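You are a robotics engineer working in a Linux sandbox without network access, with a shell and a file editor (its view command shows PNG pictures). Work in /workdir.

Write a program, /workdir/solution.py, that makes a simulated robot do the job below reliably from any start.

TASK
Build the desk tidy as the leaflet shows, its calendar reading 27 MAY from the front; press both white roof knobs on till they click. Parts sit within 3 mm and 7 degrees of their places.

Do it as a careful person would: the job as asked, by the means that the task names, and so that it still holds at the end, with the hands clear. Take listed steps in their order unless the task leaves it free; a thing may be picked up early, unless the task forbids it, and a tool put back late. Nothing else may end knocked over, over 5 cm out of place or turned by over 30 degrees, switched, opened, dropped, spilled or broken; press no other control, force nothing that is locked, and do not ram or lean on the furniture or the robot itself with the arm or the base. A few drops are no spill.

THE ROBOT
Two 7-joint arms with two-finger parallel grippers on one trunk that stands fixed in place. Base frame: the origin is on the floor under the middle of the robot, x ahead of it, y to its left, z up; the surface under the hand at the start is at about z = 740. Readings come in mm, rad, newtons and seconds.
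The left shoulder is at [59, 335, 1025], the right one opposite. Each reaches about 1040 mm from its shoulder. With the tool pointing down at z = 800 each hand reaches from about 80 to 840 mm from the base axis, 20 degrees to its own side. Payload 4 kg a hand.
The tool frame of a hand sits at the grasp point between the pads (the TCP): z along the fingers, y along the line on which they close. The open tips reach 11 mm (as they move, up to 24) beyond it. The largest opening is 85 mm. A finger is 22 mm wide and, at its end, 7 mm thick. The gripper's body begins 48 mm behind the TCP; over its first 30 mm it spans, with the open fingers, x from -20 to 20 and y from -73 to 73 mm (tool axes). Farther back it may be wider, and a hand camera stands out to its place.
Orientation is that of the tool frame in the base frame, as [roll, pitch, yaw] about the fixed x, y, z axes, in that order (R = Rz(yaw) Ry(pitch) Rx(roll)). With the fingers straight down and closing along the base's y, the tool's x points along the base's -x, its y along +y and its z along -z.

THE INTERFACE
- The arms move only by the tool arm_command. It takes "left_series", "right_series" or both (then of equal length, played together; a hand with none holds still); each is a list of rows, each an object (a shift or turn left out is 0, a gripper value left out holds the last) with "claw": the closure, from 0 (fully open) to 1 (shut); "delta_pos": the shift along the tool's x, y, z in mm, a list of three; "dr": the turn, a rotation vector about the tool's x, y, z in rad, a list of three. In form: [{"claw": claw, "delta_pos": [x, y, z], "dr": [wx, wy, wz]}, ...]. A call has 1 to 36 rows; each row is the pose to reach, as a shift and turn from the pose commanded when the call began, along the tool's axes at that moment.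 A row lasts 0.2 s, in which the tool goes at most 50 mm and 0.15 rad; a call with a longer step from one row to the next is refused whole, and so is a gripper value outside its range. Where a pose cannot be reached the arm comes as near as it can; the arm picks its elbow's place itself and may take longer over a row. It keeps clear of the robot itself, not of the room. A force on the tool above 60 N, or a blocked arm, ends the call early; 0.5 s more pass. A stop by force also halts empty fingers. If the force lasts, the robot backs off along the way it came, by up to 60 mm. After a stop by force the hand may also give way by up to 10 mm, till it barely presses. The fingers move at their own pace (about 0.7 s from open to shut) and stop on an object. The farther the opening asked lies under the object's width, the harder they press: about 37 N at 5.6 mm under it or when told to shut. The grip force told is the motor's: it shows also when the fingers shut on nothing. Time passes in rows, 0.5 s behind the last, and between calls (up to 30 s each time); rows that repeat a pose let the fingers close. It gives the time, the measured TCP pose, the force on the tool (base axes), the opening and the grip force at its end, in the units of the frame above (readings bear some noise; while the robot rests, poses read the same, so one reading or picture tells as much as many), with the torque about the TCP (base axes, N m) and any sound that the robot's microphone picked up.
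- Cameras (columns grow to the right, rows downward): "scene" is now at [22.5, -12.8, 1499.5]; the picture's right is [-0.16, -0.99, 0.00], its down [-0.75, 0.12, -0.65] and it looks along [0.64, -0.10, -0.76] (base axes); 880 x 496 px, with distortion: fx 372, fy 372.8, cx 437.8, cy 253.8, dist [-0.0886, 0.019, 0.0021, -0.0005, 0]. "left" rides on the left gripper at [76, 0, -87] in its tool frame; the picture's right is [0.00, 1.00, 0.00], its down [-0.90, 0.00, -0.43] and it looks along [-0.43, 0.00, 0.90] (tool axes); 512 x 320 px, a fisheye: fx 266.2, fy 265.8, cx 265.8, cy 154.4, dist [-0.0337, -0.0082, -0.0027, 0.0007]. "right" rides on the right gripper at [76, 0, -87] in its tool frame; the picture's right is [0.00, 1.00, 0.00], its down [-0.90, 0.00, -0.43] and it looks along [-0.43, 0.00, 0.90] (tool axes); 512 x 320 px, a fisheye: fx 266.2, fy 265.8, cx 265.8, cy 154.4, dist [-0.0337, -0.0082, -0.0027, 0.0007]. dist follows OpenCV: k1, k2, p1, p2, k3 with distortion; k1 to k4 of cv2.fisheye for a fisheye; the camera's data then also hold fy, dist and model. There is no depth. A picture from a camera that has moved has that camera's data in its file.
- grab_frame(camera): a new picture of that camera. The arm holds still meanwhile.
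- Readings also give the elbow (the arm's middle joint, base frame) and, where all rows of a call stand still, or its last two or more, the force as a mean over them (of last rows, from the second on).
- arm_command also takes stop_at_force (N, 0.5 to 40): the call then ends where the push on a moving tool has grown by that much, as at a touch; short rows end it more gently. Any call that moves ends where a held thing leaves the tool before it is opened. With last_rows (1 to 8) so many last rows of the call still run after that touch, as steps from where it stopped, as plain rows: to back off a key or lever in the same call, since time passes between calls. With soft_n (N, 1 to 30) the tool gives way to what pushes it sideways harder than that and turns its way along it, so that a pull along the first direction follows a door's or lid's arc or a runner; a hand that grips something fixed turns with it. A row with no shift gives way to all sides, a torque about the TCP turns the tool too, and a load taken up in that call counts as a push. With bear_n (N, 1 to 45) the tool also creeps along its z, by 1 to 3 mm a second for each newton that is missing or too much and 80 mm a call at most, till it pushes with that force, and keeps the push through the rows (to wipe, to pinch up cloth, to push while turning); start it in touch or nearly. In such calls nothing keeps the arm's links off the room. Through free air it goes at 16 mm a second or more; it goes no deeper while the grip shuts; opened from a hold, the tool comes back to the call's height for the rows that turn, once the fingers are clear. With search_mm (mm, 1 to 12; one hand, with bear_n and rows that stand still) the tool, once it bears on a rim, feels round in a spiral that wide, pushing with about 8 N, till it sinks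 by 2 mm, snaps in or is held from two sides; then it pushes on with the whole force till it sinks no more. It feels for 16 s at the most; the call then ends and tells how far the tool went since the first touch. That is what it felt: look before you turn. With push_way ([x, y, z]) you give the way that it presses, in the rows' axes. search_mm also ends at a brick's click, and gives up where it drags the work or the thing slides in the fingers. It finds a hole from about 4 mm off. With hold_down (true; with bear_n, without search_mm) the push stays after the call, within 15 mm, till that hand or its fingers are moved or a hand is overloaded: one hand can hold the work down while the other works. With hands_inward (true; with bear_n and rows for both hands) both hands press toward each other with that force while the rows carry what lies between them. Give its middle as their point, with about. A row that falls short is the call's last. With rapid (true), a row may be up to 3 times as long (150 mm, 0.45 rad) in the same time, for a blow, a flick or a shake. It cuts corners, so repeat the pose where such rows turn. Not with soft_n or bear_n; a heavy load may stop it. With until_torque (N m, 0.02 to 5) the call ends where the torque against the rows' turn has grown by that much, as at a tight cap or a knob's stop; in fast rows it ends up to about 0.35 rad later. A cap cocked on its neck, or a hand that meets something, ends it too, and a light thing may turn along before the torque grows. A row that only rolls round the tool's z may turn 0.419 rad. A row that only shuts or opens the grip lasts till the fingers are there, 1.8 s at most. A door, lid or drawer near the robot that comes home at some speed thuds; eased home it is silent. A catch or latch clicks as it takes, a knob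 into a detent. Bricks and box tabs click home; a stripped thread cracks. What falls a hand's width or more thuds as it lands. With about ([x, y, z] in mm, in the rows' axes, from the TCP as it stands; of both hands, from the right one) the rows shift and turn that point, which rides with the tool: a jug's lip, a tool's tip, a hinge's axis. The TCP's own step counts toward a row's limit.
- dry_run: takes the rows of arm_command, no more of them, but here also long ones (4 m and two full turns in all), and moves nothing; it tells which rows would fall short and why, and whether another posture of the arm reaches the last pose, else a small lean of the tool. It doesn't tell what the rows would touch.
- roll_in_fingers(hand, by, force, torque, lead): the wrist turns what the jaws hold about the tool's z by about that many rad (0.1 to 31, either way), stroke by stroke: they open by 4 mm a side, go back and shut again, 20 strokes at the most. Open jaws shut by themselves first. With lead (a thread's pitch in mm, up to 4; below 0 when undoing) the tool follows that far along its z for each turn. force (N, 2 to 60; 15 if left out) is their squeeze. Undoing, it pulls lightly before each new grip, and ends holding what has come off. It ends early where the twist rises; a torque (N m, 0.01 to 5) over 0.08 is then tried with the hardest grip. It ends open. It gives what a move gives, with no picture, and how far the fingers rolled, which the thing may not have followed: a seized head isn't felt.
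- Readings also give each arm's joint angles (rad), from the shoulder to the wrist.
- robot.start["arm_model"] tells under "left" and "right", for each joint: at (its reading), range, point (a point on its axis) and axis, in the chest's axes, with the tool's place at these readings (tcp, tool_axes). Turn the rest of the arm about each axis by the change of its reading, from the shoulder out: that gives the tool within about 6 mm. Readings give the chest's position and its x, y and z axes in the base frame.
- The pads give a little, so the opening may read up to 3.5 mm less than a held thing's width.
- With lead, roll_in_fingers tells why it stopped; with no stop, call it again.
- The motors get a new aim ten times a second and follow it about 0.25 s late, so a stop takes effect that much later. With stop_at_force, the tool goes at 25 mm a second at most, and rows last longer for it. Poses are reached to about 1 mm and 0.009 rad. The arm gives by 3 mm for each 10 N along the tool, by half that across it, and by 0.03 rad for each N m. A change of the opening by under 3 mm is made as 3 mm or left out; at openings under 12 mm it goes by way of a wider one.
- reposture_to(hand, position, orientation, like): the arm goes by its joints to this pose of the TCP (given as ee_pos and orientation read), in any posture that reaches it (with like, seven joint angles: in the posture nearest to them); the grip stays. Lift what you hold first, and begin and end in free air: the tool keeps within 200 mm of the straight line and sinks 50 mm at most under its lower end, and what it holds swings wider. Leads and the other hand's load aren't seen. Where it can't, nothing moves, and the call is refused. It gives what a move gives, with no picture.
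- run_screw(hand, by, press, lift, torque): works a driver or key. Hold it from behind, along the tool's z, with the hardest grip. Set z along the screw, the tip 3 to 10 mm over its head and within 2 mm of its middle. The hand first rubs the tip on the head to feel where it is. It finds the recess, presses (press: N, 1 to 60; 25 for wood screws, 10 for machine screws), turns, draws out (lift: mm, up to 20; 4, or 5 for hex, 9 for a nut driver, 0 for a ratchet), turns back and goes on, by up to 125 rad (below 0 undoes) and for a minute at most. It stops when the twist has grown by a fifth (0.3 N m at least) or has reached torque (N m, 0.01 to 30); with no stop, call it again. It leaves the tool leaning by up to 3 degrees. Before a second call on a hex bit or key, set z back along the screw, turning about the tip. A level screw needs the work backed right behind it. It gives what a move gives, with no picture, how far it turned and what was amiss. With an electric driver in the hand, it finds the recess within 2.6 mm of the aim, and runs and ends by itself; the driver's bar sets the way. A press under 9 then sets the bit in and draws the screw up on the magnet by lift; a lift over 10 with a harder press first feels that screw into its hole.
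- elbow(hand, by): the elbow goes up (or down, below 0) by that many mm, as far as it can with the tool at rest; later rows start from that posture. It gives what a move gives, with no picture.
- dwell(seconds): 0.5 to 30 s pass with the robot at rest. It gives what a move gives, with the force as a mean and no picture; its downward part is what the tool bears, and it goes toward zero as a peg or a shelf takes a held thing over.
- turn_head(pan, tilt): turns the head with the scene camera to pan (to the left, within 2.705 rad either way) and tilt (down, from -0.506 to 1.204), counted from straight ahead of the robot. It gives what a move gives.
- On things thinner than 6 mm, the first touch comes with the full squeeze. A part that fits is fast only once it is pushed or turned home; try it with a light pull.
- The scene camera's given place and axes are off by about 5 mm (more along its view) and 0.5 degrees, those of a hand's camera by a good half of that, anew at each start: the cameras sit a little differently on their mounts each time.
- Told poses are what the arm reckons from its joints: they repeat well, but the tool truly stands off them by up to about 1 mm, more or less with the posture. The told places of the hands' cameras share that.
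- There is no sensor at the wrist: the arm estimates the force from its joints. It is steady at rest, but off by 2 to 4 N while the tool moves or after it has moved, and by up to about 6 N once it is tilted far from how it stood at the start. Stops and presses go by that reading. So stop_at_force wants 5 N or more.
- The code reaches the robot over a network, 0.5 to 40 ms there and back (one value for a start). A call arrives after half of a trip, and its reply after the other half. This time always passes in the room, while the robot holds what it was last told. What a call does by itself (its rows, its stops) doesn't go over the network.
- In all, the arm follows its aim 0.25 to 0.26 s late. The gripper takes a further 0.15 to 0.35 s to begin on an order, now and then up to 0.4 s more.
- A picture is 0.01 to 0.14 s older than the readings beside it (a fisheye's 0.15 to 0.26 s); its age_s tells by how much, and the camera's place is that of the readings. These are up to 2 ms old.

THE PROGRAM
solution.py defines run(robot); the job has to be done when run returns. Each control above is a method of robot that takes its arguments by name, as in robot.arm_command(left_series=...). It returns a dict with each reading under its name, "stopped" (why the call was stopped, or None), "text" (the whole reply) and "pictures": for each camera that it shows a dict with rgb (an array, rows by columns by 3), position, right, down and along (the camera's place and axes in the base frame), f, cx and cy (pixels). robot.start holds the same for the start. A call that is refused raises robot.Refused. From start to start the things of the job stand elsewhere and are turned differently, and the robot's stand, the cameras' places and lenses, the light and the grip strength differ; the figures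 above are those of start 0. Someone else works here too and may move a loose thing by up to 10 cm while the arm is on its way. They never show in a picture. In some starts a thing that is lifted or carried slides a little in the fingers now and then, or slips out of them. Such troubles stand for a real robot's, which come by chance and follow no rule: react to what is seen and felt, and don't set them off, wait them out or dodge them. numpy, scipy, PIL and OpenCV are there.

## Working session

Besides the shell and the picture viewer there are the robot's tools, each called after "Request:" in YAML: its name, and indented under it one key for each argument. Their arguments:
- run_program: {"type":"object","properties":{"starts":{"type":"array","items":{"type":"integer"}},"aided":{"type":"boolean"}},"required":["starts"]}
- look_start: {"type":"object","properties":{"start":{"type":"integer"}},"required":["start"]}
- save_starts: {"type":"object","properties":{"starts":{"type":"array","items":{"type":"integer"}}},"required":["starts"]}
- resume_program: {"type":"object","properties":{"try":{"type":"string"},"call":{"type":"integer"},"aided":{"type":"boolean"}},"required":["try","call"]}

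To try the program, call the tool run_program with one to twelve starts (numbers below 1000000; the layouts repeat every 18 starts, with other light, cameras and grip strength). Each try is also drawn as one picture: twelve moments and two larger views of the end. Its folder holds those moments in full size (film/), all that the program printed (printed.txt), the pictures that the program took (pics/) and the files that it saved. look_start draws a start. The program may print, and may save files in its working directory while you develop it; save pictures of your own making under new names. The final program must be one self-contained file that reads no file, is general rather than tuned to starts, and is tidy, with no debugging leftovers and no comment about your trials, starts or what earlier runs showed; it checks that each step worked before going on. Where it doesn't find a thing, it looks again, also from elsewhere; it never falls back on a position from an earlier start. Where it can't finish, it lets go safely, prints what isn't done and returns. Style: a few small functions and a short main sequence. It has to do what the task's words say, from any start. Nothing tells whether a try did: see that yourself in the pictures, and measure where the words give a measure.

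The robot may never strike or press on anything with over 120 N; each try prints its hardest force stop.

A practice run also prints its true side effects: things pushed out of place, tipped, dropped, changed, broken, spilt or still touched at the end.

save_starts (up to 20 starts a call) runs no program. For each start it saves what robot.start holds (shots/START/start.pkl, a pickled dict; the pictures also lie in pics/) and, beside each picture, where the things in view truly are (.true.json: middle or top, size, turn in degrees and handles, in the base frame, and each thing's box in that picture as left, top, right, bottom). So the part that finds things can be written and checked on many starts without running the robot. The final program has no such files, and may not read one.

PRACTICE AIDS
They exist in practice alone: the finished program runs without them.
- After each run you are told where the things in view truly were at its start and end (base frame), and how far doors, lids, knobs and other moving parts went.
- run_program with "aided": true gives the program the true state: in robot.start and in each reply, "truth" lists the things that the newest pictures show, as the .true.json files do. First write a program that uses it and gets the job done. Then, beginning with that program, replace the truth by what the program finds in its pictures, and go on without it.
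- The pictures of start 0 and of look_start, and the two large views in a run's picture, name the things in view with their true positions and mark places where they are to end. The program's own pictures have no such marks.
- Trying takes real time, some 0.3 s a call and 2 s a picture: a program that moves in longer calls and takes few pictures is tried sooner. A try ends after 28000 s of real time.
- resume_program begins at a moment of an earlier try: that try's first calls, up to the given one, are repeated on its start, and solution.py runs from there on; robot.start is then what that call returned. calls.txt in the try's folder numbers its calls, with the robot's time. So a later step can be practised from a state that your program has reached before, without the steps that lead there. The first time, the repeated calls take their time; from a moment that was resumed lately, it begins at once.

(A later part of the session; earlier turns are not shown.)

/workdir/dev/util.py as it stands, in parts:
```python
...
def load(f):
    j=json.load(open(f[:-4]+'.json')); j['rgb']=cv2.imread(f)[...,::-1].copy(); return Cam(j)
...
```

```bash
cd /workdir/dev; cat tv.py t5.py x1.py
```

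```text
import sys,json,glob,pickle,time
sys.path.insert(0,'/workdir/dev')
from sol import *
np.set_printoptions(precision=2,suppress=True,linewidth=200)
KS=[0,1,2,3,4,5,6,7,8,9,11]
def data(k,r=8):
    D=pickle.load(open(f'/workdir/runs/{r:03d}_start{k}/data.pkl','rb'))
    for v in D.values():
        for p in v: p['rgb']=cv2.imdecode(np.frombuffer(p['rgb'],np.uint8),1)
    return D
def mk(p,mount): 
    if p['model']=='fisheye':
        tool=pose(*p['tool']); v=View(p,tool@p.get('camera',CAM0),mount,[Body(gripper(round(p.get('width',85)),1),tool)]); v.tool=tool
    else: v=View(p,picture_pose(p),mount)
    v.raw=p['rgb']; return v
CAM0=aimed([76.3,0,-86.1],[-.4305,0,.9026],np.array([-.9026,0,-.4305]))
def truth(D,n): return sorted([t for t in D['scene'][0]['truth'] if t['name']==n],key=lambda t:-t['centre'][1])
def tpose(t,shape): return pose(t['centre'],Z*t['yaw']*DEG)@pose(-shape.middle)
def save(f,im): cv2.imwrite(f,np.ascontiguousarray(np.clip(im,0,255).astype(np.uint8)[...,::-1]))
def draw(v,bodies,s=4,crop=None,others=(),size=None,gain=1):
    im=cv2.resize(np.clip(getattr(v,'raw',v.rgb)*float(gain),0,255).astype(np.uint8),None,fx=s,fy=s,interpolation=cv2.INTER_CUBIC); al=[]
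    for b in bodies:
        P=put(b.T,v.edge_points(b,[*bodies,*others])[:,:3])
        uv=(v.pixels(P)+.5)*s-.5
        for u in uv: cv2.circle(im,(int(u[0]*16),int(u[1]*16)),16,(255,0,0),-1,cv2.LINE_AA,4)
    if size:
        c=(v.pixels(bodies[0].middle if crop is None else np.array(crop,float))+.5)*s
        im=cv2.getRectSubPix(im,size,(float(c[0]),float(c[1])))
    return im
def grid(ims,n):
    ims=list(ims)
    while len(ims)%n: ims.append(ims[0]*0)
    return np.vstack([np.hstack(ims[i:i+n]) for i in range(0,len(ims),n)])
def rect(v,O,ex,ey,w,h,s):
    a,b=np.meshgrid(np.arange(int(w*s))/s,np.arange(int(h*s))/s)
    return cv2.remap(getattr(v,'raw',v.rgb),v.pixels(np.array(O)+a[...,None]*np.array(ex)+b[...,None]*np.array(ey)).astype(np.float32),None,cv2.INTER_CUBIC)
def calib(D,h):
    m=Camera(); vs=[mk(p,m) for p in D['cal'+h]]; b=Body(BASE,tpose(truth(D,'desk tidy base')[0],BASE))
    q=fit(vs,[b],{b:[5,5,2,.004,.004,.05],m:[3,3,3,.006,.006,.006]},reaches=(8,6,5,4,3,2,1.5,1.5,1.5))
    return m,b,vs,q
def measure(sets,shape,iters=4,label=''):
    """sets: [(views, body)]; shifts of each coordinate plane of the shape, with the poses"""
    P0,AL=shape.edges[:,:3],shape.edges[:,3:]; planes=sorted({(k,round(p[k],2)) for p,a in zip(P0,AL) for k in range(3) if not a[k] and abs(a).max()==1}); n=len(planes)
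    M=np.zeros((len(P0),3,n))
    for i,(p,a) in enumerate(zip(P0,AL)):
        for k in range(3):
            if not a[k] and abs(a).max()==1: M[i,k,planes.index((k,round(p[k],2)))]=1
    d=np.zeros(n); N=n+6*len(sets)
    shown={(id(v),id(b)):v.sees(put(b.T,P0),[b]+list(getattr(b,'others',[]))) for vs,b in sets for v in vs}
    for reach in (4,3,3,2,2,1.5,1.5,1.5):
        E=np.c_[P0+M@d,AL]; A=[];y=[];w=[]
        for j,(vs,b) in enumerate(sets):
            for v in vs:
                m=shown[id(v),id(b)]
                if not m.any(): continue
                P,sl,tg=v.traces(b.T,E[m]); off,st=v.nearest_edges(v.pixels(P),tg,reach); ac=np.einsum('ni,nij->nj',tg[:,::-1]*[-1,1],sl); r=np.zeros((len(P),N)); r[:,:n]=np.einsum('ni,nij->nj',ac@b.T[:3,:3],M[m]); r[:,n+6*j:n+6*j+6]=motion_terms(ac,P,b.T)
                A.append(r);y.append(off);w.append(st)
        A=np.vstack(A);y=np.concatenate(y);w=np.concatenate(w); pr=np.r_[np.ones(n)*.3,np.tile([.05,.05,.05,1e5,1e5,10],len(sets))]; s=np.zeros(N)
        for sc in (reach,reach/2,reach/4):
            ww=4*w/(1+((y-A@s)/sc)**2)**2; H=A.T*ww@A; s=np.linalg.solve(H+np.diag(pr),A.T@(ww*y)-pr*np.r_[d,np.zeros(N-n)])
        d+=s[:n]
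        for j,(vs,b) in enumerate(sets): b.T=b.T@pose(s[n+6*j:][:3],s[n+6*j:][3:6])
    for k in range(3): print(label,'xyz'[k],' '.join('%g>%.1f(%d)'%(v,v+d[i],H[i,i]/10) for i,(kk,v) in enumerate(planes) if kk==k))
    print(label,'z0',[round(b.T[2,3],1) for _,b in sets])
def onz(v,uv,z):
    P=np.array([600,0,z],float) if not v.fisheye else put(v.T,Z*200)*[1,1,0]+Z*z
    for i in range(30):
        P[:2]+=np.clip(np.linalg.solve(v.slope(P[None])[0][:,:2],uv-v.pixels(P)),-60,60)
    return P
from tv import *
def spot(view,bodies,rest,table,known,headings,count,span,colours=None,shape=None):
    shape=shape or bodies[0].shape; found=[]
    rest=pose(-put(rest,shape.corners).mean(0)*[1,1,0])@rest
    for place in blobs(view,shape,rest,table,known,colours or set(shape.colours)-{None})[:count]:
        found.append(search(view,bodies,[pose(place*[1,1,0])@spin(Z,a*DEG)@rest for a in headings],span,known)[0])
    return sorted(found,key=lambda f:-f[0])
def polish(view,bodies,known):
    b=bodies[0]; s,b.T=search(view,bodies,[b.T@spin(Z,a*DEG) for a in (-4,-2,0,2,4)],12,known)[0]
    fit([view],bodies,{b:[5,5,.1,1e-4,1e-4,.05]},known,(3,2,1.5)); return s
ims=[]
for k in KS:
    t0=time.time(); D=data(k); v=mk(D['scene'][0],Camera()); out=[]
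    table=Body(TABLE,pose([660,-30,740])); 
    s,table.T=search(v,[table],[pose([x,y,740]) for x in (580,660,740) for y in (-70,10,90)],44)[0]; fit([v],[table],{table:[10,10,.1,1e-4,1e-4,.01]},(),(4,3,2))
    leaf=Body(LEAFLET,np.eye(4)); s2,leaf.T=search(v,[leaf],[table.T@pose([195,15,0],Z*a*DEG)@spin(Y,30*DEG) for a in range(-12,13,3)],60)[0]; polish(v,[leaf],[])
    known=[leaf]
    mat=Body(MAT,np.eye(4)); s3,mat.T=spot(v,[mat],pose(Z*740),table,known,range(-12,13,3),3,30)[0]; polish(v,[mat],known)
    print(k,'table',table.T[:2,3],'%.2f %.1f'%(s,heading(table.T)/DEG),'leaf',leaf.T[:2,3]-table.T[:2,3],'%.2f %.0f'%(s2,heading(leaf.T)/DEG),'mat',mat.T[:2,3]-table.T[:2,3],'%.2f %.0f'%(s3,heading(mat.T)/DEG),end=' ')
    rack=Body(RACK,np.eye(4)); kids=[Body(sh,pose([x,y,z],Z*a),rack) for sh,x,y,z,a in ((END_WALL,-110,0,0,0),(DIVIDER,-66,0,-8,0),(tall_wall(-1),-22,0,0,0),(END_WALL,22,0,0,0),(DIVIDER,66,0,-8,0),(tall_wall(1),110,0,0,0),(FRONT_PANEL,-79.2,-92,-8,np.pi),(FRONT_PANEL,20.9,-92,-8,0),(flower(),105,-92,0,0))]
    s,rack.T=spot(v,[rack,*kids],pose(Z*752),table,known,range(-135,-44,5),1,36,('teal','purple','yellow','pink'),Shape([(-120,110,-92,38,0,70,None)]))[0]; polish(v,[rack,*kids],known); known+=[rack,*kids]
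    print('rack %.2f'%s,kids[0].middle[:2]-truth(D,'end wall')[0]['centre'][:2],end=' ')
    found={}
    for n,sh,z,hs,c in (('desk tidy base',BASE,753,range(0,180,4),2),('tidy back wall',BACK_WALL,752,range(-130,-50,4),2),('pink date cube',cube('pink'),761,range(0,90,10),2),('green month bar',bar('green'),749,range(0,180,8),2),('blue month bar',bar('blue'),749,range(0,180,8),2),('roof',ROOF,753,range(0,180,8),4),('little drawer',DRAWER,743,range(0,360,10),4),('calendar shelf',SHELF,743,range(0,360,10),3),('cream date cube',cube('cream'),763,range(0,90,10),3),('white month bar',bar('white'),749,range(0,180,8),4),('knob',KNOB,749,[0],8),('knob2',KNOB,749,[0],8)):
        b=Body(sh,np.eye(4)); f=spot(v,[b],pose(Z*z),table,known,hs,c,16); b.T=f[0][1]; polish(v,[b],known); known.append(b); t=truth(D,n)
        print(n.split()[-2 if ' ' in n else 0][:4],'%.2f/%.2f'%(f[0][0],f[1][0] if len(f)>1 else 0),('%.0f,%.0f'%(np.linalg.norm(b.middle[:2]-t[0]['centre'][:2]),(heading(b.T)/DEG-t[0]['yaw']+180)%360-180)) if t else '',end='; ')
    print('%.0fs'%(time.time()-t0))
    if k in(2,5): ims.append(draw(v,[table,mat],s=2)[150:850,150:1650]*0+draw(v,known+[table,mat],s=2)[150:850,150:1650])
save('/tmp/a.png',grid(ims,1))
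import pickle
np.set_printoptions(precision=2,suppress=True,linewidth=200)
def run(robot):
    A={h:Arm(robot,h) for h in HANDS}; D={}; L=open('log.txt','w')
    def log(*a): print(*a,file=L,flush=True)
    def err(a,T): return np.r_[a.T[:3,3]-T[:3,3],Rotation.from_matrix(a.T[:3,:3]@T[:3,:3].T).as_rotvec()*1000]
    def jump(a,T):
        t=a.read(robot.dwell(seconds=.5))['time_s'] if 0 else a.reply['time_s']; q0=a.q
        try: a.jump(T)
        except robot.Refused as e: log('refused',e); return
        log('jump',a.name,T[:3,3],'dt %.1f dq %.2f'%(a.reply['time_s']-t,abs(a.q-q0).max()),err(a,T),'q',a.q,'want',a.posture(T),a.reply['stopped'])
    def shot(a,k,wait=True):
        if wait: a.read(robot.dwell(seconds=.5))
        r=robot.grab_frame(camera=a.name); p=dict(r['pictures'][a.name]); p['tool']=(a.T[:3,3],a.T[:3,:3]); p['truth']=r['truth']; p['camera']=a.camera; p['hand']=a.name; p['q']=a.q; D.setdefault(k,[]).append(p)
    def park(a): jump(a,aimed([210,410*a.side,1050],-Z,-Y))
    def lookpose(a,P,d,az,el,zmin=860):
        "az: direction from target to the eye, el: angle off vertical"
        e=np.array([np.cos(az)*np.sin(el),np.sin(az)*np.sin(el),np.cos(el)]); best=(np.inf,None)
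        for r in np.arange(0,6.28,.2):
            T=aimed(P+d*e,-e,np.array([np.cos(r),np.sin(r),0]))@inv(a.camera)
            W=T[:3,3]-HAND*T[:3,2]
            if T[2,3]<zmin or W[1]<-500 or W[2]<950 or T[1,3]<-500: continue
            best=min(best,(a.strain(T)+2*(1+T[2,2]),T),key=lambda x:x[0])
        return best
    for h in ('right','left'): park(A[h])
    robot.turn_head(pan=-.05,tilt=.9); r=robot.grab_frame(camera='scene'); p=dict(r['pictures']['scene']); p['truth']=r['truth']; D['scene']=[p]
    th={}
    for t in r['truth']: th.setdefault(t['name'],[]).append(t)
    c=np.array(th['desk tidy base'][0]['centre'])
    for h in HANDS:
        a=A[h]; u=c-a.shoulder; az0=np.arctan2(u[1],u[0])
        got=0
        for az,el,d,rolls in [(0,0,250,[-1.9,0,1.9]),(180,25,220,[0,1.2]),(110,35,260,[-1]),(-110,35,260,[1]),(180,0,200,[0])]:
            for ro in rolls:
                e=put(spin(Z,az0+az*DEG)@spin(Y,el*DEG),Z); best=(np.inf,None)
                for off in (0,20,40,60,90):
                  for r in np.arange(0,6.28,.2):
                    e2=unit(e*d-off*unit(u*[1,1,0]))
                    T=aimed(c+d*e2,-e2,np.array([np.cos(r),np.sin(r),0]))@inv(a.camera); q=a.posture(T)
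                    if q is not None and T[2,3]>860: best=min(best,(a.strain(T)*.3+abs(q[6]-ro)+off/100,T),key=lambda x:x[0])
                if best[1] is None: log('no pose',az,el,ro); continue
                jump(a,best[1])
                if got<2: shot(a,'early'+h,False)
                shot(a,'cal'+h); got+=1
        if h=='left':
            T=aimed(a.shoulder+[450,-100,-100],-Z,-Y); jump(a,T)
            for i in range(3): a.move(a.aim); log('stay',err(a,T))
            for i in range(6): a.move(a.aim@inv(a.T)@T); log('fix',err(a,T),'vs aim',err(a,a.aim))
            for i in range(8): T=pose(-3*Z)@T; a.move(pose(-3*Z)@a.aim); log('down3',err(a,T),a.force)
            for i in range(3): T=pose(-15*Z)@T; a.move(pose(-15*Z)@a.aim,stop_at_force=10); log('down15f',err(a,T),a.force,a.reply['time_s'])
            for i in range(4): T=pose(20*Z)@T; a.move(pose(20*Z)@a.aim); log('up20',err(a,T),a.force,a.reply['time_s'])
            for i in range(6): T=pose(.5*X)@T; a.move(pose(.5*X)@a.aim); log('x.5',err(a,T),a.force)
            for w in (40,20,12,9,0,85): a.grip(w); log('grip',w,a.width,err(a,T),a.reply['time_s']); (w in(0,20,85)) and shot(a,'fingers')
            fp=sorted(th['front panel'],key=lambda t:-t['centre'][1]); R=spin(Z,th['end wall'][0]['yaw']*DEG)
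            P=np.array(fp[1]['centre'])+put(R,[85,0,-10])
            for az in (180,-120,120,-70):
                s,T=lookpose(a,P,190,az*DEG,35*DEG,865)
                if T is not None: jump(a,T); shot(a,'flower')
        else:
            targets=[(n,np.array(th[n][0]['centre'])) for n in ('little drawer','calendar shelf') if n in th]
            b=np.array(th['tidy back wall'][0]['centre']); targets.append(('roof',np.array([b[0]-10,b[1]-260,750])))
            for n,P in targets:
                for az,el in ((180,10),(180,45),(100,40),(-120,35)):
                    s,T=lookpose(a,P,170,az*DEG,el*DEG,800)
                    if T is not None:
                        U=pose(Z*90)@a.aim
                        if a.posture(U) is not None and a.aim[2,3]<880: jump(a,U)
                        jump(a,T); shot(a,n)
            a.move(pose([-40,0,100])@a.aim)
        park(a)
    for v in D.values():
        for p in v: p['rgb']=cv2.imencode('.png',p['rgb'])[1].tobytes()
    pickle.dump(D,open('data.pkl','wb'))
```

View /workdir/start0/pics/000_scene.png

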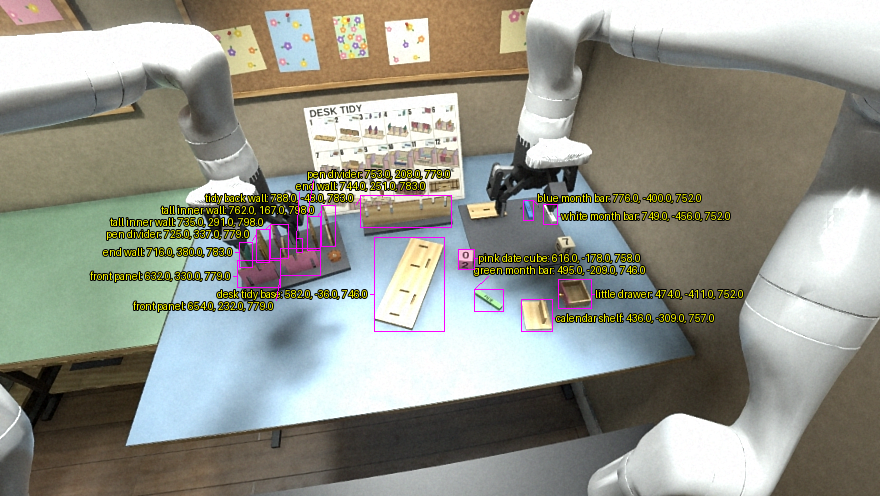

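```bash
cd /workdir; ls; ls runs; ls runs/010_start2; ls shots/0 shots/0/pics; python3 -c "
import json
d=json.load(open('shots/0/pics/'+[f for f in __import__('os').listdir('shots/0/pics') if 'scene' in f and 'true' in f][0]))
print(json.dumps(d)[:5000])"; cat dev/t7.py
```

```text
dev
pics
runs
shots
solution.py
start0
002_start1
003_start4
004_start1
005_start4
006_start1
007_start17
007_start5
007_start6
008_start0
008_start1
008_start10
008_start11
008_start2
008_start3
008_start4
008_start5
008_start6
008_start7
008_start8
008_start9
009_start12
009_start2
009_start3
009_start7
010_start2
010_start3
010_start7
calls.txt
data.pkl
film
film.png
log.txt
pics
printed.txt
solution.py
shots/0:
pics
start.pkl

shots/0/pics:
000_left.json
000_left.png
000_left.true.json
000_right.json
000_right.png
000_right.true.json
000_scene.json
000_scene.png
000_scene.true.json
{"time_s": 0.0, "things": [{"name": "desk tidy base", "centre": [582.0, -36.0, 746.0], "size": [260.0, 92.0, 13.0], "yaw": 154.0, "tilt": 0, "foot_top_z": [740.0, 753.0], "box": [374, 237, 444, 331]}, {"name": "tidy back wall", "centre": [788.0, -48.0, 783.0], "size": [247.0, 6.0, 78.0], "yaw": -88.0, "tilt": 0, "foot_top_z": [744.0, 822.0], "box": [360, 195, 451, 227]}, {"name": "tall inner wall", "centre": [735.0, 291.0, 798.0], "size": [12.0, 76.0, 108.0], "yaw": -78.0, "tilt": 0, "foot_top_z": [744.0, 852.0], "box": [270, 224, 288, 258]}, {"name": "tall inner wall", "centre": [762.0, 167.0, 798.0], "size": [12.0, 76.0, 108.0], "yaw": -78.0, "tilt": 0, "foot_top_z": [744.0, 852.0], "box": [321, 205, 335, 246]}, {"name": "end wall", "centre": [716.0, 380.0, 783.0], "size": [6.0, 76.0, 78.0], "yaw": -78.0, "tilt": 0, "foot_top_z": [744.0, 822.0], "box": [239, 242, 252, 267]}, {"name": "end wall", "centre": [744.0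, 251.0, 783.0], "size": [6.0, 76.0, 78.0], "yaw": -78.0, "tilt": 0, "foot_top_z": [744.0, 822.0], "box": [296, 238, 302, 252]}, {"name": "front panel", "centre": [632.0, 330.0, 779.0], "size": [86.0, 6.0, 70.0], "yaw": 102.0, "tilt": 0, "foot_top_z": [744.0, 814.0], "box": [237, 260, 280, 287]}, {"name": "front panel", "centre": [654.0, 232.0, 779.0], "size": [86.0, 6.0, 70.0], "yaw": -78.0, "tilt": 0, "foot_top_z": [744.0, 814.0], "box": [280, 248, 320, 275]}, {"name": "pen divider", "centre": [753.0, 208.0, 779.0], "size": [6.0, 76.0, 70.0], "yaw": -78.0, "tilt": 0, "foot_top_z": [744.0, 814.0], "box": [307, 216, 320, 250]}, {"name": "pen divider", "centre": [725.0, 337.0, 779.0], "size": [6.0, 76.0, 70.0], "yaw": -78.0, "tilt": 0, "foot_top_z": [744.0, 814.0], "box": [256, 229, 269, 262]}, {"name": "little drawer", "centre": [474.0, -411.0, 752.0], "size": [63.0, 68.0, 24.0], "yaw": 178.0, "tilt": 0, "foot_top_z": [740.0, 764.0], "box": [558, 279, 591, 308]}, {"name": "calendar shelf", "centre": [436.0, -309.0, 757.0], "size": [74.0, 59.0, 34.0], "yaw": 172.0, "tilt": 0, "foot_top_z": [740.0, 774.0], "box": [521, 299, 552, 331]}, {"name": "green month bar", "centre": [495.0, -209.0, 746.0], "size": [72.0, 12.0, 12.0], "yaw": -139.0, "tilt": 0, "foot_top_z": [740.0, 752.0], "box": [474, 289, 503, 311]}, {"name": "blue month bar", "centre": [776.0, -400.0, 752.0], "size": [72.0, 12.0, 12.0], "yaw": -6.0, "tilt": 0, "foot_top_z": [746.0, 758.0], "box": [523, 200, 533, 220]}, {"name": "white month bar", "centre": [749.0, -456.0, 752.0], "size": [72.0, 12.0, 12.0], "yaw": -179.0, "tilt": 0, "foot_top_z": [746.0, 758.0], "box": [543, 204, 557, 224]}, {"name": "pink date cube", "centre": [616.0, -178.0, 758.0], "size": [36.0, 36.0, 36.0], "yaw": -104.0, "tilt": 0, "foot_top_z":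 [740.0, 776.0], "box": [458, 249, 474, 269]}]}
from tv import *
import collections
# faces: normal, text-right, text-up as guessed; rectified pictures gathered over starts
F={'front':(-Y,X,Z),'top':(Z,X,Y),'back':(Y,-X,Z),'left':(-X,-Y,Z),'right':(X,Y,Z)}
G=collections.defaultdict(list)
def gather(name,sh,v,b):
    for fn,(n,r,u) in F.items():
        if name[0]=='w' and fn in('left','right'): continue
        h=sh.size/2; c=n*h; e=put(inv(b.T),v.eye)-c; cs=e@n/np.linalg.norm(e); w,hh=abs(r)@h,abs(u)@h
        if cs>.42 and np.linalg.norm(e)<330 and v.sees(put(b.T,[c+a*w*r+d*hh*u+n for a in(-1,1) for d in(-1,1)])).all():
            im=rect(v,put(b.T,c-w*r+hh*u),b.T[:3,:3]@r,-b.T[:3,:3]@u,2*w,2*hh,4).astype(float).sum(2)
            G[name,fn].append((cs/np.linalg.norm(e),im/np.percentile(im,75)))
for r,ks in((8,KS),(10,(2,3,7))):
  for k in ks:
    D=data(k,r); m,b,vs,q=calib(D,'right')
    for n,ps in D.items():
        if n in('scene','calleft','back','rack','earlyleft','fingers'): continue
        for p in ps:
            v=mk(p,m)
            for t in p['truth']:
                sh={'pink date cube':cube('pink'),'cream date cube':cube('cream'),'white month bar':bar('white')}.get(t['name'])
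                if sh and not t['tilt'] and np.linalg.norm(v.eye-t['centre'])<330:
                    b=Body(sh,tpose(t,sh))
                    if fit([v],[b],{b:[2,2,1,.003,.003,.02]},reaches=(3,2,1.5,1.5))[0]>.6: gather(t['name'],sh,v,b)
rows=[]
for key in sorted(G):
    g=sorted(G[key],key=lambda x:-x[0])[:5]; print(key,len(G[key]))
    rows.append(np.mean([x[1] for x in g],0))
pickle.dump(dict(zip(sorted(G),rows)),open('faces.pkl','wb'))
cs=[r for r in rows if r.shape[0]>100]; bs=[r for r in rows if r.shape[0]<100]
A=grid(cs,5); B=np.hstack(bs); W=max(A.shape[1],B.shape[1])
save('/tmp/a.png',np.dstack([np.vstack([np.pad(A,((0,0),(0,W-A.shape[1]))),np.pad(B,((0,0),(0,W-B.shape[1])))])*200]*3))
```

```bash
cd /workdir; ls -la pics /tmp/*.png | head -60; cat runs/010_start2/log.txt | head -70
```

```text
-rw-r--r-- 1 agent agent  139740 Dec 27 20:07 /tmp/a.png
-rw-r--r-- 1 agent agent 2100044 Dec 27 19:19 /tmp/l0.png
-rw-r--r-- 1 agent agent 2261139 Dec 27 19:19 /tmp/l1.png
-rw-r--r-- 1 agent agent 2137842 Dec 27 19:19 /tmp/l2.png
-rw-r--r-- 1 agent agent 3741600 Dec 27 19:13 /tmp/m0.png
-rw-r--r-- 1 agent agent 3783013 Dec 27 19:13 /tmp/m1.png
-rw-r--r-- 1 agent agent 3715897 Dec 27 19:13 /tmp/m2.png

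pics:
total 8
drwxr-xr-x 2 agent agent 4096 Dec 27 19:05 .
drwxr-xr-x 7 agent agent 4096 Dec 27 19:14 ..
jump right [ 210. -410. 1050.] dt 6.8 dq 2.11 [-0.1   0.1   0.   -0.59  4.    0.  ] q [-0.49 -0.33 -0.    2.1  -0.    1.37 -0.49] want [-0.49 -0.33  0.    2.11  0.    1.37 -0.49] None
jump left [ 210.  410. 1050.] dt 12.9 dq 1.88 [-0.1  -0.1   0.1   3.59  2.    2.  ] q [ 0.5  -0.34 -0.01  2.11  0.    1.37  0.49] want [ 0.49 -0.33  0.    2.11  0.    1.37  0.49] None
jump left [663.77 -60.33 885.09] dt 8.2 dq 2.19 [-0.37  0.13 -0.39  5.    1.82 -3.64] q [-0.78  1.13  0.05  0.58  0.42  1.4  -1.7 ] want [-0.77  1.13  0.    0.58  0.47  1.4  -1.72] None
jump left [668.69 -25.59 886.09] dt 5.8 dq 1.70 [-0.19 -0.11  0.11 -0.95  1.09  2.29] q [-0.52  0.79 -0.02  1.3   0.01  0.61  0.01] want [-0.53  0.79  0.    1.3  -0.01  0.61  0.02] None
jump left [688.7   -2.95 883.76] dt 5.9 dq 1.82 [-0.2   0.45  0.44  3.36  1.08 -2.06] q [-0.27  1.04 -0.05  0.79 -0.46  1.24  1.83] want [-0.28  1.04  0.    0.79 -0.51  1.24  1.85] None
no pose 180 25 0
no pose 180 25 1.2
jump left [687.78  25.18 883.2 ] dt 9.1 dq 2.91 [ 0.12 -0.88  0.1   3.82  2.41 -1.13] q [-0.39  0.86  0.03  1.12 -0.26  0.88 -1.08] want [-0.37  0.86  0.    1.13 -0.24  0.87 -1.09] None
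jump left [634.97 -71.03 884.32] dt 7.2 dq 2.21 [-0.17 -0.47 -0.02 -1.19  4.32  0.72] q [-0.68  0.87 -0.01  1.09  0.23  0.91  1.13] want [-0.69  0.87  0.    1.09  0.23  0.9   1.13] None
no pose 180 0 0
jump left [509.9 230.1 924.6] dt 4.6 dq 1.34 [-0.6  -0.2   0.   -1.59 -0.    4.  ] q [-0.22  0.48  0.01  1.65 -0.01  1.02 -0.21] want [-0.22  0.48  0.    1.64  0.    1.02 -0.22] None
stay [-0.3  -0.3  -0.2  -1.59  2.    2.  ]
stay [-0.4  -0.3  -0.2  -1.59  2.    2.  ]
stay [-0.3  -0.3  -0.1  -1.59  2.    2.  ]
fix [ 0.5  0.5 -0.4 -1.6  2.   4. ] vs aim [ 0.2   0.2  -0.5  -3.19  3.99  6.  ]
fix [ 0.4   0.2   0.8  -1.59  2.   -5.  ] vs aim [ 0.6   0.4   0.3  -4.76  6.01  1.  ]
fix [-0.3  -0.8  -0.1   4.6  -9.    2.02] vs aim [ 0.3  -0.41  0.21 -0.17 -2.99  3.02]
fix [-0.4   0.8  -0.1  -1.59  2.01 -7.  ] vs aim [-0.1   0.4   0.11 -1.77 -0.98 -3.98]
fix [-0.1  -0.4  -0.1  -1.59  2.    2.  ] vs aim [-0.21 -0.01  0.01 -3.36  1.01 -1.97]
fix [ 0.6  -0.8   0.    4.59  2.    2.  ] vs aim [ 0.39 -0.81  0.01  1.22  3.02  0.03]
down3 [ 0.5  -0.6  -0.4   6.59  2.01  1.99] [-0.4 -0.9 -0.1]
down3 [ 0.5  -0.3   0.2   6.59  2.01  1.99] [-0.5 -0.7  0.2]
down3 [ 0.4  -0.4   0.4   6.59  2.01  1.99] [-0.3 -0.7  0.3]
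down3 [ 0.7   0.6  -0.3   6.59  4.01  1.99] [-0.5 -0.7  0.3]
down3 [ 0.3   0.4  -0.5   6.59  2.01  1.99] [-0.3 -0.7  0.1]
down3 [ 0.3   0.2  -0.5   6.59  2.01  1.99] [-0.1 -0.8  0.3]
down3 [0.4  0.1  0.4  6.59 2.01 1.99] [ 0.  -1.  -0.2]
down3 [ 0.6  -0.   -0.1   6.59  4.01  1.99] [ 0.1 -0.7 -0.1]
down15f [ 0.   -0.1  -0.2   6.59  4.01  1.99] [ 0.3 -0.6  0.5] 72.0
down15f [ 0.4  -0.2   0.2   6.59  2.01  1.99] [ 0.4 -0.2 -0.3] 73.1
down15f [ 0.3  -0.2   0.1   6.59  2.01  1.99] [ 0.1 -0.7  0.2] 74.2
up20 [-0.1  -0.2   0.2   6.59  0.01  2.  ] [-0.2  0.2 -2.2] 74.9
up20 [ 0.3  -0.   -0.2   6.59  2.01  1.99] [-0.7  0.3 -0.6] 75.6
up20 [ 0.5  -0.2   0.    6.59  0.01  2.  ] [-0.3  0.7 -1.8] 76.3
up20 [-0.2  -0.   -0.3   6.59  2.01  1.99] [-0.7  0.5 -1.6] 77.0
x.5 [ 0.7  -0.2   0.    6.59  2.01  1.99] [-0.8  0.5 -1.4]
x.5 [ 0.   -0.2   0.    6.59  2.01  1.99] [-0.9  0.6 -1.5]
x.5 [ 0.7  -0.2  -0.1   6.59  2.01  1.99] [-1.2  0.7 -1.2]
x.5 [ 0.   -0.2  -0.2   6.59  2.01  1.99] [-1.   0.7 -1.2]
x.5 [ 0.6  -0.1  -0.1   6.59  2.01  1.99] [-0.9  0.5 -1.1]
x.5 [ 0.   -0.1  -0.2   6.59  2.01  1.99] [-0.9  0.4 -1.1]
grip 40 40.2 [ 0.   -0.2  -0.2   6.59  2.01  1.99] 82.8
grip 20 19.9 [ 0.   -0.2  -0.2   6.59  2.01  1.99] 83.9
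grip 12 12.1 [ 0.   -0.2  -0.2   6.59  2.01  1.99] 86.1
grip 9 9.0 [ 0.   -0.3  -0.2   6.59  2.01  1.99] 87.3
grip 0 0.0 [ 0.   -0.3  -0.2   6.59  2.01  1.99] 88.4
grip 85 84.6 [ 0.   -0.3  -0.2   6.59  2.01  1.99] 91.1
jump left [ 210.  410. 1050.] dt 2.7 dq 0.81 [-0.6   0.3  -0.3   3.59  0.    2.  ] q [ 0.49 -0.34  0.    2.11  0.    1.37  0.49] want [ 0.49 -0.33  0.    2.11  0.    1.37  0.49] None
jump right [703.75 -72.92 885.22] dt 92.8 dq 1.55 [ 0.05 -0.18 -0.12 -1.05  0.26 -3.42] q [ 0.18  1.14  0.04  0.55  0.41  1.5  -1.7 ] want [ 0.19  1.14  0.    0.55  0.44  1.51 -1.71] None
jump right [667.01 -56.71 885.22] dt 5.5 dq 1.62 [-0.21 -0.19  0.28  3.31  2.68  0.3 ] q [ 0.4   0.71  0.01  1.47  0.04  0.52 -0.08] want [ 0.41  0.71  0.    1.47  0.04  0.52 -0.08] None
jump right [676.74 -17.74 885.22] dt 5.7 dq 1.75 [ 0.16 -0.56  0.38  1.    3.62 -0.79] q [ 0.66  1.09 -0.01  0.65 -0.44  1.43  1.67] want [ 0.66  1.09  0.    0.66 -0.45  1.43  1.68] None
no pose 180 25 0
no pose 180 25 1.2
jump right [638.03  -8.93 883.23] dt 8.8 dq 2.79 [ 0.37  0.13 -0.13  2.4   2.02 -0.96] q [ 0.58  0.79  0.01  1.26 -0.24  0.83 -1.12] want [ 0.59  0.78  0.    1.27 -0.24  0.83 -1.12] None
jump right [ 681.24 -109.39  882.54] dt 6.9 dq 2.13 [ 0.16 -0.21 -0.24 -0.56 -0.28  2.35] q [0.25 0.77 0.   1.32 0.27 0.76 1.01] want [0.25 0.77 0.   1.32 0.27 0.76 1.01] None
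no pose 180 0 0
jump right [ 517.84 -124.67  812.81] dt 10.5 dq 3.39 [-0.04 -0.13  0.29  2.59 -2.15 -1.52] q [ 0.2   0.72 -0.03  1.73  0.62  0.76 -2.38] want [ 0.18  0.72  0.    1.73  0.59  0.75 -2.36] None
jump right [ 517.84 -124.67  902.81] dt 1.3 dq 0.19 [-0.34 -0.03  0.79  0.88 -3.19 -1.52] q [ 0.19  0.57 -0.02  1.65  0.5   0.95 -2.21] want [ 0.18  0.57  0.    1.65  0.49  0.95 -2.2 ] None
jump right [491.07 -81.09 812.83] dt 4.4 dq 1.30 [-0.07  0.39  0.27  2.92  2.63  0.79] q [ 0.77  0.69  0.03  1.84 -0.8   0.65 -2.14] want [ 0.79  0.69  0.    1.84 -0.78  0.64 -2.15] None
jump right [491.07 -81.09 902.83] dt 1.4 dq 0.24 [ 0.03 -0.01  0.47 -1.34  0.32  0.58] q [ 0.77  0.53  0.02  1.76 -0.63  0.84 -2.38] want [ 0.79  0.53  0.    1.77 -0.61  0.83 -2.39] None
jump right [500.13 -83.39 816.04] dt 6.4 dq 1.95 [ 0.27 -0.41 -0.24 -2.25  2.2   6.18] q [ 0.7   0.73 -0.01  1.65 -0.44  0.81 -0.43] want [ 0.7   0.73  0.    1.65 -0.44  0.81 -0.41] None
jump right [500.13 -83.39 906.04] dt 1.3 dq 0.21 [-0.23 -0.41  0.26  1.38 -0.37 -0.4 ] q [ 0.68  0.59  0.03  1.57 -0.39  1.02 -0.51] want [ 0.7   0.59  0.    1.57 -0.37  1.02 -0.53] None
jump right [ 517.23 -109.94  817.58] dt 9.2 dq 2.92 [ 0.37 -0.36 -0.18 -1.71  3.59  2.98] q [ 0.34  0.7  -0.04  1.68  0.36  0.75  2.4 ] want [0.32 0.7  0.   1.68 0.32 0.74 2.43] None
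jump right [ 517.23 -109.94  907.58] dt 1.3 dq 0.21 [ 0.77  0.04  0.62  0.38 -1.36  0.7 ] q [ 0.35  0.56 -0.05  1.58  0.29  0.97  2.49] want [0.32 0.56 0.   1.59 0.26 0.96 2.52] None
jump right [ 478.84 -306.67  817.81] dt 15.7 dq 5.18 [-0.34  0.07  0.19  1.87  2.88 -0.76] q [-0.23  0.66  0.02  1.85  0.5   0.83 -2.68] want [-0.22  0.66  0.    1.86  0.52  0.83 -2.69] None
jump right [ 478.84 -306.67  907.81] dt 1.3 dq 0.23 [ 0.26  0.07  0.99 -2.04  1.61 -1.41] q [-0.22  0.5   0.    1.77  0.43  1.05 -2.55] want [-0.22  0.5   0.    1.77  0.43  1.05 -2.55] None
jump right [ 449.01 -257.4   814.76] dt 6.2 dq 1.88 [ 0.39  0.3  -0.46 -3.8   2.06 -3.7 ] q [ 0.55  0.56  0.03  2.3  -1.45  0.52 -1.84] want [ 0.57  0.56  0.    2.31 -1.47  0.5  -1.82] None
jump right [ 449.01 -257.4   904.76] dt 2.5 dq 0.59 [-0.31 -0.3   0.34 -0.37  0.99 -3.4 ] q [ 0.57  0.3  -0.01  2.22 -0.95  0.63 -2.43] want [ 0.57  0.3   0.    2.22 -0.95  0.63 -2.43] None
jump right [ 476.9 -264.   822.2] dt 4.0 dq 1.14 [ 0.   -0.5   0.1   1.29  1.53  4.33] q [ 0.32  0.63  0.01  1.82 -0.34  0.82 -1.29] want [ 0.33  0.63  0.    1.82 -0.33  0.82 -1.29] None
jump right [ 476.9 -264.   912.2] dt 1.5 dq 0.24 [-0.5   0.4   0.2   2.78 -3.09 -3.46] q [ 0.32  0.48  0.02  1.73 -0.29  1.06 -1.37] want [ 0.33  0.48  0.    1.73 -0.28  1.06 -1.38] None
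```

View /tmp/l2.png

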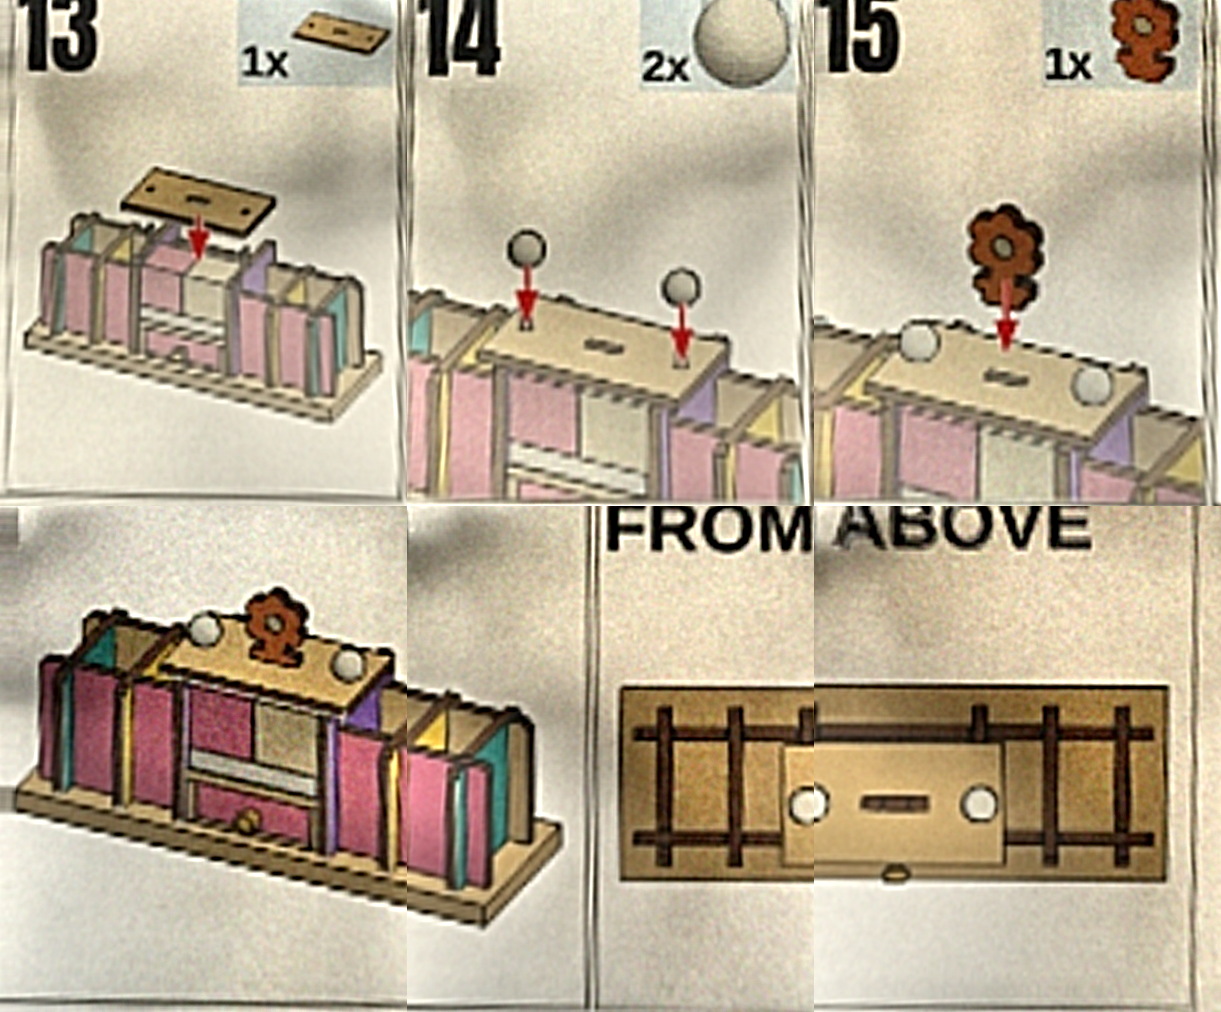

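View /tmp/l1.png

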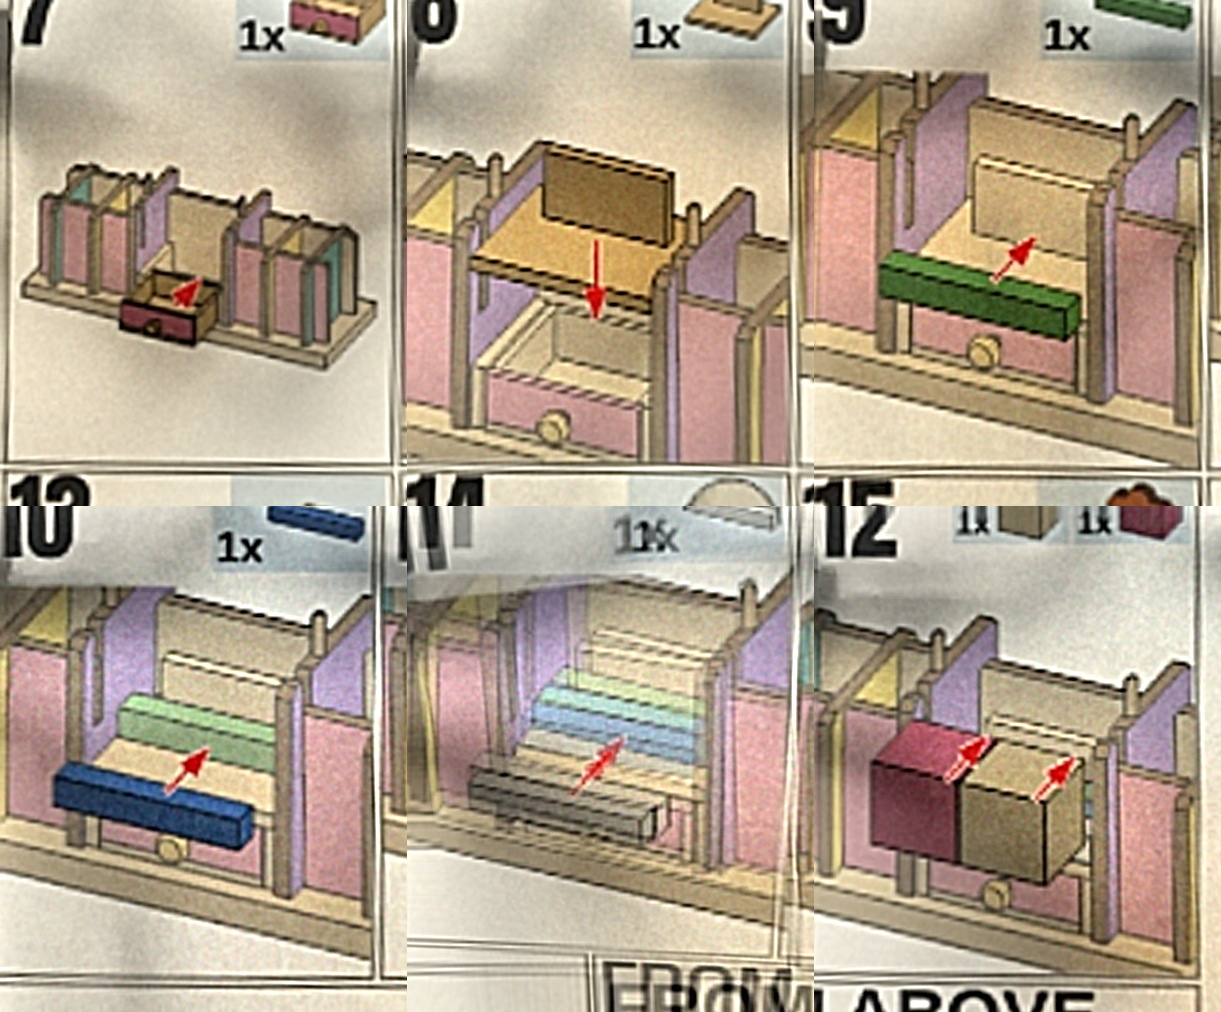

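```bash
cd /workdir/dev; cat > t8.py <<'EOF'
from tv import *
F=pickle.load(open('faces.pkl','rb'))
for k,im in F.items():
    ink=(im<.62); ink[:5]=ink[-5:]=0; ink[:,:5]=ink[:,-5:]=0
    ys,xs=np.nonzero(ink); h,w=im.shape
    print(k,im.shape,'x',(xs.min()-w/2)/4,(xs.max()-w/2)/4,'y',(ys.min()-h/2)/4,(ys.max()-h/2)/4,'ink %.2f'%(ink.mean()), im.min().round(2))
def glyph(text,size,height):
    big=np.zeros((200,600),np.uint8); cv2.putText(big,text,(20,150),cv2.FONT_HERSHEY_SIMPLEX,4,255,15)
    x,y,w,h=cv2.boundingRect(big); k=h/height
    return cv2.getRectSubPix(cv2.copyMakeBorder(big,300,300,300,300,0),(round(size[0]*k),round(size[1]*k)),(x+w/2+300,y+h/2+300))
def ncc(a,b):
    a=a-a.mean(); b=b-b.mean(); return (a*b).sum()/np.sqrt((a*a).sum()*(b*b).sum())
ims=[]
for k,im in F.items():
    out=[]
    if im.shape[0]>100:
        a=cv2.GaussianBlur(cv2.resize(im,(36,36),interpolation=cv2.INTER_AREA),(0,0),1)[2:-2,2:-2]
        for t in '012345678':
            g=cv2.GaussianBlur(cv2.resize(glyph(t,(36,36),24).astype(float),(36,36),interpolation=cv2.INTER_AREA),(0,0),1)[2:-2,2:-2]
            out+=[(round(-ncc(a,np.rot90(g,r)),2),t,r) for r in range(4)]
    else:
        a=cv2.GaussianBlur(cv2.resize(im,(144,24),interpolation=cv2.INTER_AREA),(0,0),1)[2:-2,2:-2]
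        for t in ('MAY','JUNE','JULY'):
            G=glyph(t,(72,12),8); g=cv2.GaussianBlur(cv2.resize(G.astype(float),(144,24),interpolation=cv2.INTER_AREA),(0,0),1)[2:-2,2:-2]
            out+=[(round(-ncc(a,np.rot90(g,r)),2),t,r) for r in (0,2)]
    print(k,sorted(out)[::-1][:4])
print(cv2.__version__)
import PIL; print(PIL.__version__)
EOF
python3 t8.py
```

```text
('pink date cube', 'back') (144, 144) x -16.75 9.0 y -11.0 16.5 ink 0.16 0.24
('pink date cube', 'front') (144, 144) x -8.25 8.0 y -11.25 12.5 ink 0.16 0.23
('pink date cube', 'left') (144, 144) x -7.25 8.5 y -11.5 12.0 ink 0.13 0.23
('pink date cube', 'right') (144, 144) x -7.75 8.0 y -12.0 11.25 ink 0.16 0.2
('pink date cube', 'top') (144, 144) x -8.0 7.5 y -11.5 11.5 ink 0.16 0.27
('white month bar', 'back') (48, 288) x -13.25 13.25 y -3.5 3.75 ink 0.09 0.34
('white month bar', 'front') (48, 288) x -11.5 10.75 y -3.5 3.25 ink 0.11 0.36
('white month bar', 'top') (48, 288) x -14.5 34.5 y -4.75 4.5 ink 0.20 0.24
('pink date cube', 'back') [(np.float64(0.7), '4', 0), (np.float64(0.57), '8', 0), (np.float64(0.57), '6', 0), (np.float64(0.54), '3', 0)]
('pink date cube', 'front') [(np.float64(0.83), '2', 0), (np.float64(0.65), '8', 2), (np.float64(0.64), '6', 2), (np.float64(0.63), '3', 2)]
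('pink date cube', 'left') [(np.float64(0.65), '1', 0), (np.float64(0.62), '2', 0), (np.float64(0.61), '7', 2), (np.float64(0.52), '3', 0)]
('pink date cube', 'right') [(np.float64(0.7), '8', 0), (np.float64(0.68), '3', 0), (np.float64(0.67), '8', 2), (np.float64(0.66), '6', 2)]
('pink date cube', 'top') [(np.float64(0.89), '0', 0), (np.float64(0.88), '0', 2), (np.float64(0.83), '6', 0), (np.float64(0.82), '6', 2)]
('white month bar', 'back') [(np.float64(0.64), 'JULY', 0), (np.float64(0.63), 'JUNE', 0), (np.float64(0.6), 'JUNE', 2), (np.float64(0.54), 'MAY', 0)]
('white month bar', 'front') [(np.float64(0.65), 'JUNE', 2), (np.float64(0.63), 'JUNE', 0), (np.float64(0.62), 'MAY', 0), (np.float64(0.62), 'JULY', 0)]
('white month bar', 'top') [(np.float64(0.43), 'JUNE', 0), (np.float64(0.35), 'JULY', 2), (np.float64(0.31), 'JUNE', 2), (np.float64(0.3), 'MAY', 2)]
4.12.0
12.3.0
```

```bash
cd /workdir; python3 - <<'EOF'
import json,glob,pickle
for k in range(18):
    th={}
    for f in glob.glob(f'shots/{k}/pics/*.true.json'):
        for t in json.load(open(f))['things']: th[t['name']]=t
    print(k,' '.join('%s(%d,%d,%d%s)'%(s,*th[n]['centre'][:2],th[n]['yaw'],'t%d'%th[n]['tilt'] if th[n]['tilt'] else '') for s,n in (('B','desk tidy base'),('W','tidy back wall'),('D','little drawer'),('S','calendar shelf'),('g','green month bar'),('b','blue month bar'),('w','white month bar'),('p','pink date cube'),('c','cream date cube')) if n in th), [n for n in th if 'knob' in n or 'roof' in n or 'flower' in n])
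r=pickle.load(open('shots/0/start.pkl','rb')); print(list(r)); print(r['text'][:300])
EOF
```

```text
0 B(582,-36,154) W(788,-48,-88) D(474,-411,178) S(436,-309,172) g(495,-209,-139) b(776,-400,-6) w(749,-456,-179) p(616,-178,-104) []
1 B(472,-4,5) W(668,-60,-87) D(752,-423,-97t6) S(323,-364,-10) g(544,-146,51) b(439,-180,-75) w(859,-222,101) p(655,-575,-48) []
2 B(695,-43,-89) W(790,13,-91) D(514,-97,-12) S(475,-279,91) g(817,-557,126) b(458,51,-124) w(518,-518,-154) p(667,-332,-174) []
3 B(602,74,-90) W(716,79,-95) D(671,-153,175) S(412,-374,108) g(557,-419,-64) b(429,63,-2) w(328,-174,72) p(622,-324,151) []
4 B(624,13,-81) W(786,60,-78) D(458,14,-85) S(861,-344,125t5) g(720,-215,-112) b(571,-247,-152t10) w(689,-387,116) p(777,-490,-145) []
5 B(540,-95,-130) W(740,-86,-88) D(544,-582,-173) S(667,-615,6) g(341,-507,-85) b(872,-293,180) w(870,-524,-17) p(409,-395,-95) []
6 B(576,-10,-167) W(822,31,-84) D(953,-305,175) S(831,-474,97) g(487,-293,-14) b(742,7,-94) w(556,-471,170) p(664,-184,108) []
7 B(479,92,-177) W(687,47,-93) D(567,-213,-82) S(513,-37,-161) g(500,-470,113) b(531,-137,-1) w(725,-264,-4t5) p(416,-337,34t8) []
8 B(472,38,-138) W(728,64,-88) D(627,-247,-155) S(498,-447,-11) g(745,-415,107) b(446,-255,-55) w(496,-327,-156t6) p(564,-124,33) []
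9 B(551,13,-90) W(662,-5,-95) D(373,-62,46) S(845,-238,-82) g(404,-191,153) b(429,20,-7) w(553,-216,156) p(685,-477,-95) []
10 B(360,64,12) W(666,-59,-67) D(683,-483,-25) S(491,-82,-6) g(368,-192,-117) b(554,-36,-91) w(587,-408,17) p(482,-271,35t13) []
11 B(449,39,11) W(725,-15,-91) D(887,-513,-25) S(664,-470,-8t6) g(362,-221,81) b(576,-78,2) w(639,-265,-168) p(479,-432,133) []
12 B(572,-19,-30) W(809,41,-81) D(751,-388,-20) S(560,-210,-133) g(668,-377,-52) b(445,-353,-146) w(541,-392,-121) p(754,-573,32) []
13 B(629,85,93) W(763,77,-89) D(717,-461,2) S(490,-256,-7) g(461,53,-68) b(395,-107,-179) w(822,-270,-124) p(511,-463,-171) []
14 B(455,4,-87) W(690,98,-94) D(564,67,158) S(622,-414,-1) g(402,-448,92) b(663,-304,-12) w(413,-340,177) p(349,-145,75) []
15 B(565,50,-180) W(758,-19,-82) D(466,-162,-173) S(657,-548,118) g(706,-182,-7t90) b(630,-128,64) w(698,-383,-154) p(842,-371,78t10) []
16 B(452,224,59) W(792,80,-86) D(678,-252,28) S(478,-206,10) g(598,-103,167) b(592,78,96) w(893,-236,150) p(816,-282,77) []
17 B(560,-65,167) W(783,0,-87) D(824,-485,-95) S(746,-364,31) g(575,110,-18) b(433,-277,100) w(979,-279,-39) p(621,-294,104) []
['stopped', 'text', 'time_s', 'left_ee_pos', 'left_orientation', 'left_contact_force', 'left_wrist_torque', 'left_grip_width', 'left_grasp_force', 'left_joint angles', 'left_elbow', 'right_ee_pos', 'right_orientation', 'right_contact_force', 'right_wrist_torque', 'right_grip_width', 'right_grasp_force', 'right_joint angles', 'right_elbow', 'chest position', 'chest axes', 'head pan, tilt', 'pictures', 'arm_model']
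time_s: 0.0
left_ee_pos: [500.7, 211.0, 1023.9]
left_orientation: [3.142, 0.0, -3.14]
left_contact_force: [0.0, 0.0, 0.0]
left_wrist_torque: [0.0, 0.0, 0.0]
left_grip_width: 85.2
left_grasp_force: 0.0
left_joint angles: [-0.145, 0.443, -0.625, 1.45, 0.262, 1.332, 2.644]
left_elbow: [234.1, 362.0, 14
```

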